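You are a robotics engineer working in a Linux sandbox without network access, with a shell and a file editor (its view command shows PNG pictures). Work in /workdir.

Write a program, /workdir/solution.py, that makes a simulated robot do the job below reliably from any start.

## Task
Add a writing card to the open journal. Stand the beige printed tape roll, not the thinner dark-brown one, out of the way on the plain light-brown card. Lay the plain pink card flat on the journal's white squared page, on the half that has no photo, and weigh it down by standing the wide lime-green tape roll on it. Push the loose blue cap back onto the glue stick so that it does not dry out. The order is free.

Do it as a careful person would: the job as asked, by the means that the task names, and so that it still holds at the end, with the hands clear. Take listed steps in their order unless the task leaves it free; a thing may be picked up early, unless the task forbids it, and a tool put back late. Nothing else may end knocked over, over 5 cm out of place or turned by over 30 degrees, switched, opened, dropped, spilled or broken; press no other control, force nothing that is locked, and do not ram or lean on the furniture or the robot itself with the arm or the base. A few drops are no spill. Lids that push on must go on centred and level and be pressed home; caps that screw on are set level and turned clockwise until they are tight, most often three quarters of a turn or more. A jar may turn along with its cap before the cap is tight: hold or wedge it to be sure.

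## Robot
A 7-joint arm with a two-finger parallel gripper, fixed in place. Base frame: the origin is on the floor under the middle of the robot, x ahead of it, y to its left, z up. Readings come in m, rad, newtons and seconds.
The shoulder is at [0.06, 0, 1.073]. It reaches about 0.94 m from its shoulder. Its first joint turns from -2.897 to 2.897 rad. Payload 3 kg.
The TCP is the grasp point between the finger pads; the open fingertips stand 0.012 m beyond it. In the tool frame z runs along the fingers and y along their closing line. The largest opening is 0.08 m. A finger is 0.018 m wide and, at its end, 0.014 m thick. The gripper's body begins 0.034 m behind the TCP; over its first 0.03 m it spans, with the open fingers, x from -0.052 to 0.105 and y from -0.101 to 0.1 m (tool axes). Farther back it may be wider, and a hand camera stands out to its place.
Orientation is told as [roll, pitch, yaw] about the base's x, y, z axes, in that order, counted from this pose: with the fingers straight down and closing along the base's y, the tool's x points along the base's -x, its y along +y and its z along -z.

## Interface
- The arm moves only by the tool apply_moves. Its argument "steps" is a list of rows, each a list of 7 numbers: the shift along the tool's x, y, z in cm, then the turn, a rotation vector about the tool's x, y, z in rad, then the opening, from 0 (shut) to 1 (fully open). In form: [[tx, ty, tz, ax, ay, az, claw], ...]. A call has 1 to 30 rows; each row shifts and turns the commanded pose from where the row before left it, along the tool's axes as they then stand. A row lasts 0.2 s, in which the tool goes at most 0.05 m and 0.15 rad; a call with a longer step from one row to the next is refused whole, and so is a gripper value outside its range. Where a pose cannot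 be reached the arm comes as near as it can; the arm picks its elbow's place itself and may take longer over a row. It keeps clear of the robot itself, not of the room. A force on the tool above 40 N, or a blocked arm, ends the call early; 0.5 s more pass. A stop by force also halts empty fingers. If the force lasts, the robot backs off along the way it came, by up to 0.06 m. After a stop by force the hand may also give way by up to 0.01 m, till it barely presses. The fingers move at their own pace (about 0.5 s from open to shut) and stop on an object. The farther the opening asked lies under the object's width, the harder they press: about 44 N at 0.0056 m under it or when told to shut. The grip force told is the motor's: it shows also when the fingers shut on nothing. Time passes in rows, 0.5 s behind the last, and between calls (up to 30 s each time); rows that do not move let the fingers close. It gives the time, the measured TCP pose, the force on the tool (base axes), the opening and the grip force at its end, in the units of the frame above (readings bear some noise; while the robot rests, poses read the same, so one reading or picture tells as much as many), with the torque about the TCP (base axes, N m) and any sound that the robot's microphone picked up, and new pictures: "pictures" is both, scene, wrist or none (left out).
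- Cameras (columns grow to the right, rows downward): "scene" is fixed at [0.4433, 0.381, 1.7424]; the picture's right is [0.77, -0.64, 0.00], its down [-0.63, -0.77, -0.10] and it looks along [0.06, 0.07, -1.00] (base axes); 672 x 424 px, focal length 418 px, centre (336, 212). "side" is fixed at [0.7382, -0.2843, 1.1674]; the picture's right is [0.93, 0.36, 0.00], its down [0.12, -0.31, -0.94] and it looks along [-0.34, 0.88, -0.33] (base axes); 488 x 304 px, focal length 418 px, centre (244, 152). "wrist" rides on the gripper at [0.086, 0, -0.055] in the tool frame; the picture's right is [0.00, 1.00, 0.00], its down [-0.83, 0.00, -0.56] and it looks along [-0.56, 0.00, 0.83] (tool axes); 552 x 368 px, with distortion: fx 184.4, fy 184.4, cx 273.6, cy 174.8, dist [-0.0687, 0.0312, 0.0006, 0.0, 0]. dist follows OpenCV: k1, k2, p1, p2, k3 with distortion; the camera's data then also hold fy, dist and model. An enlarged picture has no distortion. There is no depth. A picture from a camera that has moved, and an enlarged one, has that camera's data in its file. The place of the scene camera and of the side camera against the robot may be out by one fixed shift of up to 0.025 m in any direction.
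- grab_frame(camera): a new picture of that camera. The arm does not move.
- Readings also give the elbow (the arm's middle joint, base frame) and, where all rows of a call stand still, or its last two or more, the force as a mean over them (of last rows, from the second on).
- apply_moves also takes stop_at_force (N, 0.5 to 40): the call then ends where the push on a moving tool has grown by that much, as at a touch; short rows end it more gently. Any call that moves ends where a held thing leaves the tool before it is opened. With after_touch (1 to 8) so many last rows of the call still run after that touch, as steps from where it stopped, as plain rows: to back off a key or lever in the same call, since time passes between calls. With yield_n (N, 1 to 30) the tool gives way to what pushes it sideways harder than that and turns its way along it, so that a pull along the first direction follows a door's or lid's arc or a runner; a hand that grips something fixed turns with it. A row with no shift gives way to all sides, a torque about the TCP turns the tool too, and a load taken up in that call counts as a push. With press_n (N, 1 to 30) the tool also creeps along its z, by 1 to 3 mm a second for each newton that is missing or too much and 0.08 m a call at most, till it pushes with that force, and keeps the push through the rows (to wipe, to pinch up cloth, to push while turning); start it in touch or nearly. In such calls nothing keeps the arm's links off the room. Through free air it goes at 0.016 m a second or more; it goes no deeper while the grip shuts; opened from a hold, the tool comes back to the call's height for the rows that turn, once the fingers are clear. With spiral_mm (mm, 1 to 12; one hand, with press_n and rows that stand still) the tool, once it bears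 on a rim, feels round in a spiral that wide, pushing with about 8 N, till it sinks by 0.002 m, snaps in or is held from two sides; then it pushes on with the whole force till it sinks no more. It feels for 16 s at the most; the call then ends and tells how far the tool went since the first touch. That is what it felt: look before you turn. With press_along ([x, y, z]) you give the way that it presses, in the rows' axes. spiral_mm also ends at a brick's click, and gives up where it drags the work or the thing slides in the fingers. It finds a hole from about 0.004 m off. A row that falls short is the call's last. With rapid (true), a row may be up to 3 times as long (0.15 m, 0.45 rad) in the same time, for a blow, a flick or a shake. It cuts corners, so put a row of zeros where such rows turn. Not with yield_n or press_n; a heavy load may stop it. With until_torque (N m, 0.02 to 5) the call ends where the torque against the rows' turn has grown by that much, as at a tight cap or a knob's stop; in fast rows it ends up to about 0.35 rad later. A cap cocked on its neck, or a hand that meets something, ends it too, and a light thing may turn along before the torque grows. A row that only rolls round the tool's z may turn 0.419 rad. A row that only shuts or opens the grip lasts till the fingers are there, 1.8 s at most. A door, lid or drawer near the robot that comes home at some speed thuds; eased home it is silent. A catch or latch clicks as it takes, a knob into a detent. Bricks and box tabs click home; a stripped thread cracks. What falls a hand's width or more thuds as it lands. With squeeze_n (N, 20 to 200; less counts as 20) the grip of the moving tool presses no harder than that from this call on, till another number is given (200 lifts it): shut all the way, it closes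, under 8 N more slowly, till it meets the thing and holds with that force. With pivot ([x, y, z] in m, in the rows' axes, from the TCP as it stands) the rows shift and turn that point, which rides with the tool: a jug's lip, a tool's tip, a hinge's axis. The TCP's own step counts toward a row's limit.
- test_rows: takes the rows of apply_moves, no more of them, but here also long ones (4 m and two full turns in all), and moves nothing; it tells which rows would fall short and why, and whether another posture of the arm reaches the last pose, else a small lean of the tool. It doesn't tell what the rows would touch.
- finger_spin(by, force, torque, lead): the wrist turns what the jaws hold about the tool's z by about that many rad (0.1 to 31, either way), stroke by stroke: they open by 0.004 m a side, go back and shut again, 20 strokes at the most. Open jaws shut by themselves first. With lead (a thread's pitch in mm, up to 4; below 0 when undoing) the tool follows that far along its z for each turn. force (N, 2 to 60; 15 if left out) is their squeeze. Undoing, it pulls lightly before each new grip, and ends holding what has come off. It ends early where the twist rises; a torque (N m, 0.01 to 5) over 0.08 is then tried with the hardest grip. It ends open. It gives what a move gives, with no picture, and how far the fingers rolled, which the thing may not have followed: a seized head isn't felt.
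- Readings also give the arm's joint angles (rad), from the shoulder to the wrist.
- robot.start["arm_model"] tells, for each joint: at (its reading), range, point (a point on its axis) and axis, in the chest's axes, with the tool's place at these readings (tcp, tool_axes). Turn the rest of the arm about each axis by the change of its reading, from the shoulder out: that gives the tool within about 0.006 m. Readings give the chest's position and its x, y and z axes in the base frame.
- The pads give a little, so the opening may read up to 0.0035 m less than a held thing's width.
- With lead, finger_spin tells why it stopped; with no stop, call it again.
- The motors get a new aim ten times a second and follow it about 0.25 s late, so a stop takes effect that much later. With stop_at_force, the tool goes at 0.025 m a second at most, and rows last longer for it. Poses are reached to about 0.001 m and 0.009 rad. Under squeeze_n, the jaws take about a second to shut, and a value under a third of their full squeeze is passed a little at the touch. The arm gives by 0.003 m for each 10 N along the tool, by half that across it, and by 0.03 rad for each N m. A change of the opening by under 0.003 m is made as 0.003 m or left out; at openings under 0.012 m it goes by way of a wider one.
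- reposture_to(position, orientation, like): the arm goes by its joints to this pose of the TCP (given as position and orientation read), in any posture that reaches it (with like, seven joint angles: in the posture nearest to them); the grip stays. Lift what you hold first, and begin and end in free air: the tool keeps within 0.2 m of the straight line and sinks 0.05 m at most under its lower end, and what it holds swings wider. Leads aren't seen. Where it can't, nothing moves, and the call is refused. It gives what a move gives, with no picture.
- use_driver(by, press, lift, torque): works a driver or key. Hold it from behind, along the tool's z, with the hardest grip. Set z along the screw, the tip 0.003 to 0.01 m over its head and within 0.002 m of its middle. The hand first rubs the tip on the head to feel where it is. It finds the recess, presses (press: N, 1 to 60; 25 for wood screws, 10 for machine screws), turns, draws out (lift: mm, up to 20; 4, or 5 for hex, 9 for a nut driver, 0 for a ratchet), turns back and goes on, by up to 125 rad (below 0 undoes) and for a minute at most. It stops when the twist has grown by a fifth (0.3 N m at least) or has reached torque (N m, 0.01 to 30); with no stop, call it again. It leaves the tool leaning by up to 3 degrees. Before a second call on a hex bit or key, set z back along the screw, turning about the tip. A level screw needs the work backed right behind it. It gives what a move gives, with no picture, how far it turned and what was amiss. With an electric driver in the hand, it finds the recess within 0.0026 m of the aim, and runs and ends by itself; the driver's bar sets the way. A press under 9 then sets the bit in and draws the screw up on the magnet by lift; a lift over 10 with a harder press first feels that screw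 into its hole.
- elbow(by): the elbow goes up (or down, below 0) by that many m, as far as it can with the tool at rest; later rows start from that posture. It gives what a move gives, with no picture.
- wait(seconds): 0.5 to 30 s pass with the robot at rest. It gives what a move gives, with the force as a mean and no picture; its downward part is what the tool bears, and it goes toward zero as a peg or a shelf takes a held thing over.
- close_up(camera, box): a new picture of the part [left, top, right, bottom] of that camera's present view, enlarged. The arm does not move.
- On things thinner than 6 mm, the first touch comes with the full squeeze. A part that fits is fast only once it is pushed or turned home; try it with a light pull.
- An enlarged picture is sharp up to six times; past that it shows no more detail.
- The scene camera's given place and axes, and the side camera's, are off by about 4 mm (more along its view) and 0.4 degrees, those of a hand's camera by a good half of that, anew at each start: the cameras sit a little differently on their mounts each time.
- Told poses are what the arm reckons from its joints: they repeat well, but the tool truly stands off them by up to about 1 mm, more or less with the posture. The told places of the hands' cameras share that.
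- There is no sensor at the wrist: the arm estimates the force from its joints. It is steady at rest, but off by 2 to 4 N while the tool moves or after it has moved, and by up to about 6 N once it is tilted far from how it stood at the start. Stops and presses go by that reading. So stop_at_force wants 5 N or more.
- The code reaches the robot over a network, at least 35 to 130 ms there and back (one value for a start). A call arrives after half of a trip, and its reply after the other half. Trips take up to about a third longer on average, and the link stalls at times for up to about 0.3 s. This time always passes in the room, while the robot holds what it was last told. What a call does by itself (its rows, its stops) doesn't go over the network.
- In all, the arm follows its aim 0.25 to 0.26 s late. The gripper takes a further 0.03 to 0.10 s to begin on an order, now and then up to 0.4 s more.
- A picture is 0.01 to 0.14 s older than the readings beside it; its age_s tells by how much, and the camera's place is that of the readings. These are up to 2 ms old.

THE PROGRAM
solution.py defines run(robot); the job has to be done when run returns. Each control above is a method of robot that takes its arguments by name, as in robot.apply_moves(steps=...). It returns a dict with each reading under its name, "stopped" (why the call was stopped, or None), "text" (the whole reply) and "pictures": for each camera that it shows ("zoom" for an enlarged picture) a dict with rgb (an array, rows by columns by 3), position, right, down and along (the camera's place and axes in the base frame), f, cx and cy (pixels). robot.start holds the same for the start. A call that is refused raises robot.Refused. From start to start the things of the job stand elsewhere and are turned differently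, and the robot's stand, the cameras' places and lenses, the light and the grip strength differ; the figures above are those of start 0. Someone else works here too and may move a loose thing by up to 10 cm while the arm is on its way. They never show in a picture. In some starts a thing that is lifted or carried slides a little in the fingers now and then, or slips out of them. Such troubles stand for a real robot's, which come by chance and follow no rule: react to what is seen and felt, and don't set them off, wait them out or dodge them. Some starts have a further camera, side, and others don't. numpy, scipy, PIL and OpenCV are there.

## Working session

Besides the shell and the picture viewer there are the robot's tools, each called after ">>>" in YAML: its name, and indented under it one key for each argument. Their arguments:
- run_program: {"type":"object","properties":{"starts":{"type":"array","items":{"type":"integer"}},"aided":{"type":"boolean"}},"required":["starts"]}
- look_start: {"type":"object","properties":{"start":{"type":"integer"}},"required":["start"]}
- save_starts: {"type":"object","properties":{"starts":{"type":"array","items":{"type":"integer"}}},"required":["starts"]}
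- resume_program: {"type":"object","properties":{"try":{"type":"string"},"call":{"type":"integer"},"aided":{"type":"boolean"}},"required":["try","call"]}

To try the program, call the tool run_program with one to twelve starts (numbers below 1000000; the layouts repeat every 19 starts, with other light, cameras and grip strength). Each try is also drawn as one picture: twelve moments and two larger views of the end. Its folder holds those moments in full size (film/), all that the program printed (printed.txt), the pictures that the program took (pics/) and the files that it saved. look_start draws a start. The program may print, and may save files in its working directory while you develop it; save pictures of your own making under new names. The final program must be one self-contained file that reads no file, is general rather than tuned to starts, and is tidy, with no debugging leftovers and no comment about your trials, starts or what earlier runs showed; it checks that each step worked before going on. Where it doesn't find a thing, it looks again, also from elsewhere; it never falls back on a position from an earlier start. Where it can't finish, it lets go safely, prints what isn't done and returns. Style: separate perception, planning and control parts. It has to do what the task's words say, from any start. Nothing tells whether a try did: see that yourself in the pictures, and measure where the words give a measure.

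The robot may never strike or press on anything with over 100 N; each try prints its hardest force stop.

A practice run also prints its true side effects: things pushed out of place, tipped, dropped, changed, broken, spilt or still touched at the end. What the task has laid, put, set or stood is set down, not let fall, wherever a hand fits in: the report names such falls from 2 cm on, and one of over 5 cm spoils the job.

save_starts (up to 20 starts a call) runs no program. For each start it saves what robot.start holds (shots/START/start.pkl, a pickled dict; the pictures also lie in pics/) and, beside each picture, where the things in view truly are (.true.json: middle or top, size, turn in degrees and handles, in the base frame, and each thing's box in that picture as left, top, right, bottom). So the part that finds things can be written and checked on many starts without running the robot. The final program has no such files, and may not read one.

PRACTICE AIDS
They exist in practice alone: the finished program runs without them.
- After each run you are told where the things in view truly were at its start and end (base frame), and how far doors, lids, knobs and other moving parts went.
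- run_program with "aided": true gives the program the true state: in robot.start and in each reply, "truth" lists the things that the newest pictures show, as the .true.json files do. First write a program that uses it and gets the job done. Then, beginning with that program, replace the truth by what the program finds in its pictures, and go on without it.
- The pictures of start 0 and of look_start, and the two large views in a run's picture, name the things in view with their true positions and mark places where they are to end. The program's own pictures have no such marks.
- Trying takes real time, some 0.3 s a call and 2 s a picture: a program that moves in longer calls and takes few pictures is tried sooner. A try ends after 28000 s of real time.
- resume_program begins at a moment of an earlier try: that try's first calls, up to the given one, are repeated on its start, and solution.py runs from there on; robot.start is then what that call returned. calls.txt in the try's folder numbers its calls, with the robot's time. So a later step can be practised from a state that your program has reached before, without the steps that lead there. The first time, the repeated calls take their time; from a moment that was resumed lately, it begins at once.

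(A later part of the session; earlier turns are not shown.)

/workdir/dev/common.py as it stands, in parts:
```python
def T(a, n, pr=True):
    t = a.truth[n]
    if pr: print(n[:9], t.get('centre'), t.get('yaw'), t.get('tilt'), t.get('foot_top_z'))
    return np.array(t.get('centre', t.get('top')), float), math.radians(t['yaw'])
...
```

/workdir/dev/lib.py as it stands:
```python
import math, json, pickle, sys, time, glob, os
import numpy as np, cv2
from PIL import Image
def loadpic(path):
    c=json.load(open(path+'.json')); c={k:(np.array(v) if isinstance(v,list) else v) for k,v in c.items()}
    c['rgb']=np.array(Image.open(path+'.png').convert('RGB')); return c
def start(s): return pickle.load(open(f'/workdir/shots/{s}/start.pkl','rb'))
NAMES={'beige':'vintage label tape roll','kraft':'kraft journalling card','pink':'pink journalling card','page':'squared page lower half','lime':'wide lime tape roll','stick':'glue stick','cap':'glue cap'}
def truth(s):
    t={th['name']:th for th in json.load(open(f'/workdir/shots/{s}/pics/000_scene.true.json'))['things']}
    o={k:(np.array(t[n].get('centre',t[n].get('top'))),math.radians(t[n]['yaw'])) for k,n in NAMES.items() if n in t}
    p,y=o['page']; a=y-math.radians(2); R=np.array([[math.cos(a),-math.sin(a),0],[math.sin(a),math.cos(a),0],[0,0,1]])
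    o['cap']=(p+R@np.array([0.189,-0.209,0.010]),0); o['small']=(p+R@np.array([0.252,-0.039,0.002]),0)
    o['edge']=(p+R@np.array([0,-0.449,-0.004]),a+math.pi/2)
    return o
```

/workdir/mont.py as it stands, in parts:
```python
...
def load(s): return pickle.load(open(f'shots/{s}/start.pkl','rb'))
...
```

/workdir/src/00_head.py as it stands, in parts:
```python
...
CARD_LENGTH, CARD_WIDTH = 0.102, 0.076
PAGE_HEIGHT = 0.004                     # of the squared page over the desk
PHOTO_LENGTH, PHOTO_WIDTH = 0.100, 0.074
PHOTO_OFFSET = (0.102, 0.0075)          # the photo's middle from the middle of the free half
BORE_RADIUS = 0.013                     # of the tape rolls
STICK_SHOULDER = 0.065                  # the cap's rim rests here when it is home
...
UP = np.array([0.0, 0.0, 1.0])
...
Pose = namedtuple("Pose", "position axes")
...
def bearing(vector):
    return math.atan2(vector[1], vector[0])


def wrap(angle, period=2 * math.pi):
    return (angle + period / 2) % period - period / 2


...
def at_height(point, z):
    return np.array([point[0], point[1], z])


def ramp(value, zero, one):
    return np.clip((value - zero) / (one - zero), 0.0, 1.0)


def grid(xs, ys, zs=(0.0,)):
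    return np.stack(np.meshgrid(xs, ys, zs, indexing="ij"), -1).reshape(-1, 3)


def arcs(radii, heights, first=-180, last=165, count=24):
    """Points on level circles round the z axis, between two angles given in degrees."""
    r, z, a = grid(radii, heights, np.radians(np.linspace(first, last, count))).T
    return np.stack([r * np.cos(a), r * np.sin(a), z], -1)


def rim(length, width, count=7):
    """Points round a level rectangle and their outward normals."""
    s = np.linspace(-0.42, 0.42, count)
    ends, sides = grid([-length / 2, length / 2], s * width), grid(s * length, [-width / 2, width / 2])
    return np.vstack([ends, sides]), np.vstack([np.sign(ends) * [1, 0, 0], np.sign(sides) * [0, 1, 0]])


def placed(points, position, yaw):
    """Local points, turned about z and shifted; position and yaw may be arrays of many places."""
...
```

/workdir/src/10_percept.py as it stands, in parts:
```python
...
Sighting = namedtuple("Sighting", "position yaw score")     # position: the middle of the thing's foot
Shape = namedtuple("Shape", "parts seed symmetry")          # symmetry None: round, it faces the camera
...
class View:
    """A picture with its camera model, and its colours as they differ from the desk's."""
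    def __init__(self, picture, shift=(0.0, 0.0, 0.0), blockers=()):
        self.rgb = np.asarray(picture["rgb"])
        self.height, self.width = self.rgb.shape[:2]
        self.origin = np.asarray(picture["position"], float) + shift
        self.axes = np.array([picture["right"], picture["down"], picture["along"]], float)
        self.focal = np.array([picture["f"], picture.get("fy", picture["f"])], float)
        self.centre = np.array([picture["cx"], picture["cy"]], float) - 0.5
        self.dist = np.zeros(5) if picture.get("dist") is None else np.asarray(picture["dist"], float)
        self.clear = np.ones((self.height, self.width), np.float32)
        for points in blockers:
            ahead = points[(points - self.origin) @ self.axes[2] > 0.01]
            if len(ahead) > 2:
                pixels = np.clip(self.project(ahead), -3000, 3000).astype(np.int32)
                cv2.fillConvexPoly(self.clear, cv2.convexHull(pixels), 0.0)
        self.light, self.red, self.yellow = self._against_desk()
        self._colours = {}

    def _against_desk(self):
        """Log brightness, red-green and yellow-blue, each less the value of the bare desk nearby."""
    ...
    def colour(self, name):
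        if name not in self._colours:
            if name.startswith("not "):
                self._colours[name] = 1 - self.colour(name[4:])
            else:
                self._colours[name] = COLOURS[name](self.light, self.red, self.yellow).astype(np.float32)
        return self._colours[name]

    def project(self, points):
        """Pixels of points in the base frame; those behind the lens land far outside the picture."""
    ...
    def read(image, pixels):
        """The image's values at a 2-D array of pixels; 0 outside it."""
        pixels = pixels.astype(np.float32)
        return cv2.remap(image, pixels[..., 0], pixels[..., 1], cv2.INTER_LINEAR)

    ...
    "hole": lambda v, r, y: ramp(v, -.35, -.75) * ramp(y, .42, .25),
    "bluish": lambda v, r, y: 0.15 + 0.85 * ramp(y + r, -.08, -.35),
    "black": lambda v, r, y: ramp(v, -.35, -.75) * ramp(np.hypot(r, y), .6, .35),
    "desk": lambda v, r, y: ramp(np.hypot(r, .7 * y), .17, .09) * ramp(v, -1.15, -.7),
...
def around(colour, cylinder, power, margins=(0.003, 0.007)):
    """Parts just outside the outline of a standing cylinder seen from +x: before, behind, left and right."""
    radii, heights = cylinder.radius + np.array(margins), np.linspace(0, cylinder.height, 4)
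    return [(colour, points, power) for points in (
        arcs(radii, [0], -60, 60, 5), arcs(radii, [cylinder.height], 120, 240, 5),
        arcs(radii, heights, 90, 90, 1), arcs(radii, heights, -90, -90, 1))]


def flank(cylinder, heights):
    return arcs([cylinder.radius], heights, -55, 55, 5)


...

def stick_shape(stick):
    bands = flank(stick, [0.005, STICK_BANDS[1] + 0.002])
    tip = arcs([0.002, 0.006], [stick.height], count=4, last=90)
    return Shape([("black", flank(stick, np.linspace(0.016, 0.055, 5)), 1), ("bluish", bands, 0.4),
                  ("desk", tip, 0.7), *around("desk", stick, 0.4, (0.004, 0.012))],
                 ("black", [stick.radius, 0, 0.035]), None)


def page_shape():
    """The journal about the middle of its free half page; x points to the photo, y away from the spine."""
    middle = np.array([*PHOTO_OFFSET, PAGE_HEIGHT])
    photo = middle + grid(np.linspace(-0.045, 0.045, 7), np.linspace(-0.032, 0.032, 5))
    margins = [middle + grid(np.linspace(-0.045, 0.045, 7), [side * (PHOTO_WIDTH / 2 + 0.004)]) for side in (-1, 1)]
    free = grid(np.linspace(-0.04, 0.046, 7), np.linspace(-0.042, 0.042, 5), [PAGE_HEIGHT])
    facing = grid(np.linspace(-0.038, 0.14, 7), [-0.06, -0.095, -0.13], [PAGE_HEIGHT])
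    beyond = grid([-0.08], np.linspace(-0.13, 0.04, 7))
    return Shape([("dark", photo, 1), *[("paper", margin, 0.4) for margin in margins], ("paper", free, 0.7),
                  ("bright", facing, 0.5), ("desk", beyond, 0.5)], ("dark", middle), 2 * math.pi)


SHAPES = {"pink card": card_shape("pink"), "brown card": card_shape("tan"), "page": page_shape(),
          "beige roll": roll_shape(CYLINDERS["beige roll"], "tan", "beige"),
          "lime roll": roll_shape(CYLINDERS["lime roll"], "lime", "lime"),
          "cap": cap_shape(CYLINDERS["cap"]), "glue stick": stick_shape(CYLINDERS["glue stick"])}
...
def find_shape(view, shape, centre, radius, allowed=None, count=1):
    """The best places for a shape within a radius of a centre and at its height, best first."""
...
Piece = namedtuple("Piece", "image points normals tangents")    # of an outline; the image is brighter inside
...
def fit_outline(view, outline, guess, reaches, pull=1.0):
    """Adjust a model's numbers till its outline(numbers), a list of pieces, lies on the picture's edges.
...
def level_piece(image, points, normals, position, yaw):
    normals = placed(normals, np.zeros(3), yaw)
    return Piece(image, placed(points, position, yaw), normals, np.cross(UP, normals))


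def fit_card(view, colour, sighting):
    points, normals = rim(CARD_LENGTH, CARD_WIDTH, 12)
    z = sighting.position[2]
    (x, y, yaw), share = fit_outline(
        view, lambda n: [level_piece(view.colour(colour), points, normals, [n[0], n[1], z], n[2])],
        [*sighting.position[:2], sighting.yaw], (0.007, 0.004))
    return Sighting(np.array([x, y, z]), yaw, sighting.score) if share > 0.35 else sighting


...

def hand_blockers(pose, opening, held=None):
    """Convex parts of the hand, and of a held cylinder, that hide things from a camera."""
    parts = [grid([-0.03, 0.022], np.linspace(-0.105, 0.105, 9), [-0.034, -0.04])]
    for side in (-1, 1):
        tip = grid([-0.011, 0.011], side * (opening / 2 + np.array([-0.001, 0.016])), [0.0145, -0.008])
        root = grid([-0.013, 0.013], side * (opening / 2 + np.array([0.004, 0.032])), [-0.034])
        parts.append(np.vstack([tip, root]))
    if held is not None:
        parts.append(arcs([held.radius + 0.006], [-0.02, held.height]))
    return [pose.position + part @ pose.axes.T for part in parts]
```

```bash
cd /workdir/dev; cat > t7.py <<'E'
from lib import *
exec(open('../src/00_head.py').read()); exec(open('../src/10_percept.py').read())
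log={e['tag']:e for e in pickle.load(open(f'../runs/013_start2/log.pkl','rb'))}
ims=[cv2.resize(log[t]['pic']['rgb'],(450,300)) for t in ('stick_zoom','stick_cap_zoom')]
log={e['tag']:e for e in pickle.load(open(f'../runs/013_start3/log.pkl','rb'))}
e=log['page_free_zoom']; v=View(e['pic']); t=e['truth']['page']
xs=np.arange(-0.08,0.17,0.0004); ys=np.arange(0.07,-0.17,-0.0004)
P=placed(grid(xs,ys),np.array(t['top'])+e['pose'][1]@[0.001,0,0],math.radians(t['yaw']+90)).reshape(len(xs),len(ys),3)
o=v.read(v.rgb,v.project(P))[::-1].copy(); o=np.clip(o*1.6,0,255).astype(np.uint8)
for x in np.arange(-0.05,0.16,0.05):
    for y in np.arange(-0.15,0.06,0.05): cv2.circle(o,(int(round((0.07-y)/0.0004)),len(xs)-1-int(round((x+0.08)/0.0004))),2,(0,255,0),-1)
l=np.vstack(ims); l=cv2.copyMakeBorder(l,0,o.shape[0]-l.shape[0],0,0,0)
cv2.imwrite('../view/a.png',np.hstack([l,o])[:,:,::-1])
E
python3 t7.py
```

```text
(no output)
```

View /workdir/view/a.png

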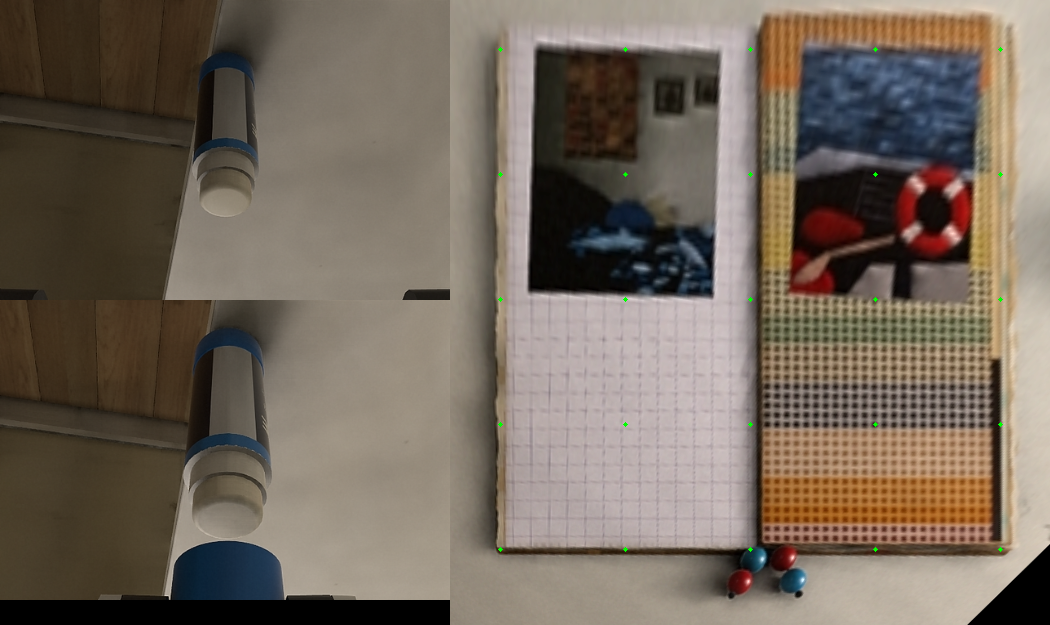

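```bash
cd /workdir/src; python3 - <<'E'
s=open('10_percept.py').read()
a=s.index('def stick_shape('); b=s.index('def page_shape')
s=s[:a]+'''def stick_shape(stick):
    """Two blue bands with a grey or black label between them, under a pale tip."""
    foot, band = np.array([0.003, 0.009]), np.array([0.061, 0.063])
    beside = arcs([stick.radius + 0.004, stick.radius + 0.009], np.r_[foot, band], -90, 90, 2)
    tip = arcs([0.002, 0.006], [stick.height], count=4, last=90)
    return Shape([("bluish", flank(stick, foot), 0.8), ("bluish", flank(stick, band), 0.8),
                  ("grey", flank(stick, np.linspace(0.018, 0.053, 5)), 1), ("desk", tip, 0.7),
                  ("not blue", beside, 2), *around("desk", stick, 0.08, (0.004, 0.012))],
                 ("bluish", [stick.radius, 0, 0.006]), None)


'''+s[b:]
s=s.replace('''"bluish": lambda v, r, y: 0.15 + 0.85 * ramp(y + r, -.08, -.35),''','''"bluish": lambda v, r, y: ramp(y + r, -.06, -.4) * ramp(v, -.15, -.4),''')
s=s.replace('''"black": lambda v, r, y: ramp(v, -.35, -.75) * ramp(np.hypot(r, y), .6, .35),''','''"grey": lambda v, r, y: (.6 + .4 * ramp(v, -.1, -.5)) * ramp(np.hypot(r, y), .5, .25),''')
a=s.index('def fit_card('); b=s.index('def hand_blockers')
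s=s[:a]+'''def fit_card(view, sighting, image, free_height=False):
    """A card's place from its edges; with free_height its distance follows from its size."""
    points, normals = rim(CARD_LENGTH, CARD_WIDTH, 12)
    numbers, share = fit_outline(view, lambda n: [level_piece(image, points, normals, n[:3], n[3])],
                                 [*sighting.position, sighting.yaw], (0.007, 0.004, 0.003),
                                 np.array([1, 1, 1 if free_height else 1e5, 1]))
    return Sighting(numbers[:3], numbers[3], sighting.score), share


def fit_page(view, sighting):
    """The free half page's place from the spine, the page's lower edge and the photo's rim."""
    photo, photo_normals = rim(PHOTO_LENGTH, PHOTO_WIDTH, 8)
    spine = grid(np.linspace(-0.035, 0.14, 24), [PAGE_SPINE], [PAGE_HEIGHT])
    lower = grid([PAGE_FOOT], np.linspace(-0.035, 0.04, 14), [PAGE_HEIGHT])
    border = np.vstack([spine, lower])
    border_normals = np.vstack([0 * spine + [0, -1, 0], 0 * lower + [-1, 0, 0]])
    z, dark = sighting.position[2], -view.light

    def outline(n):
        middle = placed(np.array([[*(PHOTO_OFFSET + n[3:5]), PAGE_HEIGHT]]), [n[0], n[1], z], n[2])[0]
        return [level_piece(view.light, border, border_normals, [n[0], n[1], z], n[2]),
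                level_piece(dark, photo, photo_normals, middle, n[2] + n[5])]

    numbers, share = fit_outline(view, outline, [*sighting.position[:2], sighting.yaw, 0, 0, 0],
                                 (0.008, 0.005, 0.003), np.array([1, 1, 1, 1000, 1000, 20]))
    return Sighting(at_height(numbers, z), numbers[2], sighting.score), share


def blue_pieces(view, image, foot, radius, low, high, rims):
    """The sides of a blue stretch of a standing cylinder, and its near rims (height, 1 if blue is below)."""
    towards = view.origin - foot
    yaw = bearing(towards)
    graze = math.degrees(math.acos(min(radius / math.hypot(*towards[:2]), 0.99)))
    sides = placed(arcs([radius], np.linspace(low, high, 10), -graze, graze, 2), foot, yaw)
    pieces = [Piece(image, sides, (sides - foot) * [1, 1, 0] / radius, 0 * sides + UP)]
    for height, way in rims:
        points = placed(arcs([radius], [height], -60, 60, 13), foot, yaw)
        pieces.append(Piece(image, points, 0 * points + way * UP, np.cross(UP, points - foot) / radius))
    return pieces


'''+s[b:]
s=s.replace('''        self.light, self.red, self.yellow = self._against_desk()
''','''        self.light, self.red, self.yellow = self._against_desk()
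''')
open('10_percept.py','w').write(s)
s=open('00_head.py').read()
s=s.replace('''PHOTO_OFFSET = (0.102, 0.0075)          # the photo's middle from the middle of the free half
''','''PHOTO_OFFSET = (0.102, 0.0005)          # the photo's middle, from the middle of the free half
PAGE_FOOT, PAGE_SPINE = -0.0495, -0.053  # the page's lower edge and the spine, from there too
''')
open('00_head.py','w').write(s)
E
cd ../dev; cat > t8.py <<'E'
from lib import *
exec(open('../src/00_head.py').read()); exec(open('../src/10_percept.py').read())
np.set_printoptions(precision=2,suppress=True,linewidth=170)
for s in (1,2,3,6):
    log={e['tag']:e for e in pickle.load(open(f'../runs/013_start{s}/log.pkl','rb'))}
    def get(tag,name,k):
        e=log[tag]; v=View(e['pic'],blockers=hand_blockers(Pose(*e['pose']),e['width'])); t=e['truth'][k]
        c=at_height(t.get('centre',t.get('top')),t.get('foot_top_z',[0.75])[0])
        return e,v,c,t,find_shape(v,SHAPES[name],c,0.06)[0]
    print('---',s)
    for tag,name,k in (('pink_zoom','pink card','pink'),('kraft_zoom','brown card','kraft')):
        e,v,c,t,x=get(tag,name,k); f,sh=fit_card(v,x,v.red if k=='pink' else v.yellow,True); f2,sh2=fit_card(v,x,v.colour(SHAPES[name].seed[0]),True)
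        print(k,e['pose'][1].T@(f.position-c)*1000,round(sh,2),e['pose'][1].T@(f2.position-c)*1000)
    for tag in ('page_zoom','page_free_zoom','page'):
        e,v,c,t,x=get(tag,'page','page'); f,sh=fit_page(v,x); print(tag,round(x.score,2),e['pose'][1].T@(f.position-c)*1000,round(math.degrees(wrap(f.yaw-math.pi/2-math.radians(t['yaw']))),1),round(sh,2))
    for tag in ('stick_zoom','stick_cap_zoom'):
        e,v,c,t,x=get(tag,'glue stick','stick'); r,g,b=np.moveaxis(v.rgb.astype(np.float32),-1,0); im=-(v.red+v.yellow)
        def ol(n): return blue_pieces(v,im,n[:3],n[3],0.002,0.01,[(n[5],-1),(n[6],1)])+blue_pieces(v,im,n[:3],n[4],0.0605,0.064,[(n[7],-1),(0.065,1)])
        n,sh=fit_outline(v,ol,[*x.position,0.013,0.0128,0,0.012,0.0595],(0.003,0.002,0.0015),np.array([1,1,1,1,1,1e5,1,1]))
        print(tag,round(x.score,2),e['pose'][1].T@(n[:3]-c)*1000,n[3:]*1000,round(sh,2))
E
python3 t8.py
```

```text
--- 1
pink [-2.14  4.21  3.3 ] 1.0 [-2.07  4.23  3.16]
kraft [-2.69  4.02  4.04] 1.0 [-2.84  4.04  4.45]
page_zoom 0.52 [-1.19  5.52  0.39] 0.0 0.77
page_free_zoom 0.68 [-0.74  5.82  0.26] 0.1 0.77
page 0.55 [-1.21  5.37  0.4 ] -0.2 0.74
stick_zoom 0.94 [-3.37  4.    5.66] [13.12 13.31  0.   12.87 60.1 ] 0.83
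stick_cap_zoom 0.82 [-2.83  3.55  5.13] [13.16 13.09  0.   12.99 60.04] 0.81
--- 2
pink [ 0.33 -0.04 -3.12] 1.0 [ 0.41 -0.02 -3.21]
kraft [ 0.   -0.11 -2.65] 1.0 [-0.12 -0.07 -2.26]
page_zoom 0.45 [-1.33 -1.04  0.42] -0.2 0.8
page_free_zoom 0.64 [-1.29 -0.98  0.4 ] -0.2 0.79
page 0.47 [-1.66 -1.34  0.52] -0.2 0.76
stick_zoom 0.6 [-0.84  0.25 -0.76] [13.09 13.38  0.   12.42 60.51] 0.84
stick_cap_zoom 0.55 [-0.31  0.23 -0.56] [13.14 13.05  0.   12.75 60.38] 0.85
--- 3
pink [0.71 0.05 0.28] 1.0 [ 0.83  0.07 -0.06]
kraft [0.9  0.29 1.25] 1.0 [0.88 0.3  1.29]
page_zoom 0.53 [ 1.11  0.58 -0.34] 0.0 0.82
page_free_zoom 0.71 [ 1.36  0.68 -0.43] -0.0 0.83
page 0.53 [ 1.43  0.6  -0.44] -0.4 0.79
stick_zoom 0.99 [-0.54 -0.16  1.6 ] [13.05 13.19  0.   12.89 59.89] 0.88
stick_cap_zoom 0.71 [-0.07  0.05  1.5 ] [13.03 12.94  0.   13.1  59.98] 0.8
--- 6
pink [-0.91  2.69 -2.07] 1.0 [-0.87  2.69 -2.15]
kraft [-1.24  2.86 -1.34] 1.0 [-1.4   2.9  -0.97]
page_zoom 0.45 [-2.25  2.78  0.71] 0.1 0.77
page_free_zoom 0.65 [-1.74  3.08  0.56] 0.1 0.8
page 0.52 [-2.18  2.7   0.69] 0.1 0.67
stick_zoom 0.97 [-1.41  2.95 -0.18] [12.93 13.2   0.   12.89 60.07] 0.82
stick_cap_zoom 0.74 [-1.36  2.77 -0.4 ] [12.99 12.94  0.   13.31 60.05] 0.83
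```

```bash
cd /workdir && ls -la . dev src && cat src/00_head.py
```

```text
.:
total 60
drwxr-xr-x  9 agent agent 4096 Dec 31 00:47 .
drwxr-xr-x 22 root  root  4096 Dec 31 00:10 ..
drwxr-xr-x  2 agent agent 4096 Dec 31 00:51 dev
-rw-r--r--  1 agent agent  428 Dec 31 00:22 mont.py
drwxr-xr-x  2 agent agent 4096 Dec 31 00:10 pics
drwxr-xr-x 14 agent agent 4096 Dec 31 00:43 runs
drwxr-xr-x 81 agent agent 4096 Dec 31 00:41 shots
-rw-r--r--  1 agent agent 8531 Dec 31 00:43 solution.py
drwxr-xr-x  2 agent agent 4096 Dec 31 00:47 src
drwxr-xr-x  3 agent agent 4096 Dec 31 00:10 start0
-rw-r--r--  1 agent agent  795 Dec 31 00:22 summ.py
drwxr-xr-x  2 agent agent 4096 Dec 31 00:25 view

dev:
total 88
drwxr-xr-x 2 agent agent 4096 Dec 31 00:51 .
drwxr-xr-x 9 agent agent 4096 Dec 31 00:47 ..
-rw-r--r-- 1 agent agent 2936 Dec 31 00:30 base0.py
-rw-r--r-- 1 agent agent 1312 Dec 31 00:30 common.py
-rw-r--r-- 1 agent agent 1391 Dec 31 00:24 e1.py
-rw-r--r-- 1 agent agent 1615 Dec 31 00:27 e2.py
-rw-r--r-- 1 agent agent 3875 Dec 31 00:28 e3.py
-rw-r--r-- 1 agent agent 1435 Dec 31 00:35 e4.py
-rw-r--r-- 1 agent agent 1749 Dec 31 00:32 e5.py
-rw-r--r-- 1 agent agent 3013 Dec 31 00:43 e6.py
-rw-r--r-- 1 agent agent 1270 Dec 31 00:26 kin0.py
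-rw-r--r-- 1 agent agent 1107 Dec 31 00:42 lib.py
-rwxr-xr-x 1 agent agent  702 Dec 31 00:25 m.py
-rw-r--r-- 1 agent agent 1656 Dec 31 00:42 p_cam.py
-rw-r--r-- 1 agent agent 1275 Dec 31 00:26 t1.py
-rw-r--r-- 1 agent agent 1964 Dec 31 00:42 t2.py
-rw-r--r-- 1 agent agent  311 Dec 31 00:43 t3.py
-rw-r--r-- 1 agent agent  459 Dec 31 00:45 t4.py
-rw-r--r-- 1 agent agent 1078 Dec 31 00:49 t5.py
-rw-r--r-- 1 agent agent 1635 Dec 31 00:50 t6.py
-rw-r--r-- 1 agent agent  985 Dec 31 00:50 t7.py
-rw-r--r-- 1 agent agent 1692 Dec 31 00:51 t8.py

src:
total 32
drwxr-xr-x 2 agent agent  4096 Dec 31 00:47 .
drwxr-xr-x 9 agent agent  4096 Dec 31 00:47 ..
-rw-r--r-- 1 agent agent  3610 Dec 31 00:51 00_head.py
-rw-r--r-- 1 agent agent 17809 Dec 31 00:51 10_percept.py
"""Add a writing card to the open journal and cap the glue stick.

Parts: geometry, perception (pictures -> places of things), planning (places ->
poses and routes), control (poses -> robot calls) and the job itself.
Lengths are in metres and angles in radians, in the robot's base frame.
"""
import heapq
import math
from collections import namedtuple

import cv2
import numpy as np
from scipy.optimize import least_squares
from scipy.spatial.transform import Rotation

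Cylinder = namedtuple("Cylinder", "radius height")

DESK_HEIGHT = 0.75                      # nominal; the hand measures it by touch
CARD_LENGTH, CARD_WIDTH = 0.102, 0.076
PAGE_HEIGHT = 0.004                     # of the squared page over the desk
PHOTO_LENGTH, PHOTO_WIDTH = 0.100, 0.074
PHOTO_OFFSET = (0.102, 0.0005)          # the photo's middle, from the middle of the free half
PAGE_FOOT, PAGE_SPINE = -0.0495, -0.053  # the page's lower edge and the spine, from there too
BORE_RADIUS = 0.013                     # of the tape rolls
STICK_SHOULDER = 0.065                  # the cap's rim rests here when it is home
STICK_BANDS = (0.012, 0.0595)           # the dark label lies between these heights
CYLINDERS = {"beige roll": Cylinder(0.023, 0.025), "lime roll": Cylinder(0.0275, 0.032),
             "cap": Cylinder(0.0131, 0.028), "glue stick": Cylinder(0.0128, 0.081)}

FINGERTIP = 0.0125                      # beyond the TCP
MAX_OPENING = 0.08
UP = np.array([0.0, 0.0, 1.0])


class Setback(Exception):
    """A step did not go as planned; it may be tried again."""


# ---------------------------------------------------------------- geometry

Pose = namedtuple("Pose", "position axes")
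FINGERS_DOWN = np.diag([-1.0, 1.0, -1.0])


def turn(vector):
    return Rotation.from_rotvec(np.asarray(vector, float)).as_matrix()


def turn_between(axes_from, axes_to):
    """The rotation vector, in the first axes, that leads to the second."""
    return Rotation.from_matrix(axes_from.T @ axes_to).as_rotvec()


def heading(angle):
    return np.array([math.cos(angle), math.sin(angle), 0.0])


def bearing(vector):
    return math.atan2(vector[1], vector[0])


def wrap(angle, period=2 * math.pi):
    return (angle + period / 2) % period - period / 2


def gap(a, b):
    """Level distance between two points."""
    return math.hypot(a[0] - b[0], a[1] - b[1])


def at_height(point, z):
    return np.array([point[0], point[1], z])


def ramp(value, zero, one):
    return np.clip((value - zero) / (one - zero), 0.0, 1.0)


def grid(xs, ys, zs=(0.0,)):
    return np.stack(np.meshgrid(xs, ys, zs, indexing="ij"), -1).reshape(-1, 3)


def arcs(radii, heights, first=-180, last=165, count=24):
    """Points on level circles round the z axis, between two angles given in degrees."""
    r, z, a = grid(radii, heights, np.radians(np.linspace(first, last, count))).T
    return np.stack([r * np.cos(a), r * np.sin(a), z], -1)


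def rim(length, width, count=7):
    """Points round a level rectangle and their outward normals."""
    s = np.linspace(-0.42, 0.42, count)
    ends, sides = grid([-length / 2, length / 2], s * width), grid(s * length, [-width / 2, width / 2])
    return np.vstack([ends, sides]), np.vstack([np.sign(ends) * [1, 0, 0], np.sign(sides) * [0, 1, 0]])


def placed(points, position, yaw):
    """Local points, turned about z and shifted; position and yaw may be arrays of many places."""
    cos, sin = np.cos(yaw)[..., None], np.sin(yaw)[..., None]
    x, y, z = points.T
    turned = np.stack([cos * x - sin * y, sin * x + cos * y, z + 0 * cos], -1)
    return turned + np.asarray(position)[..., None, :]
```

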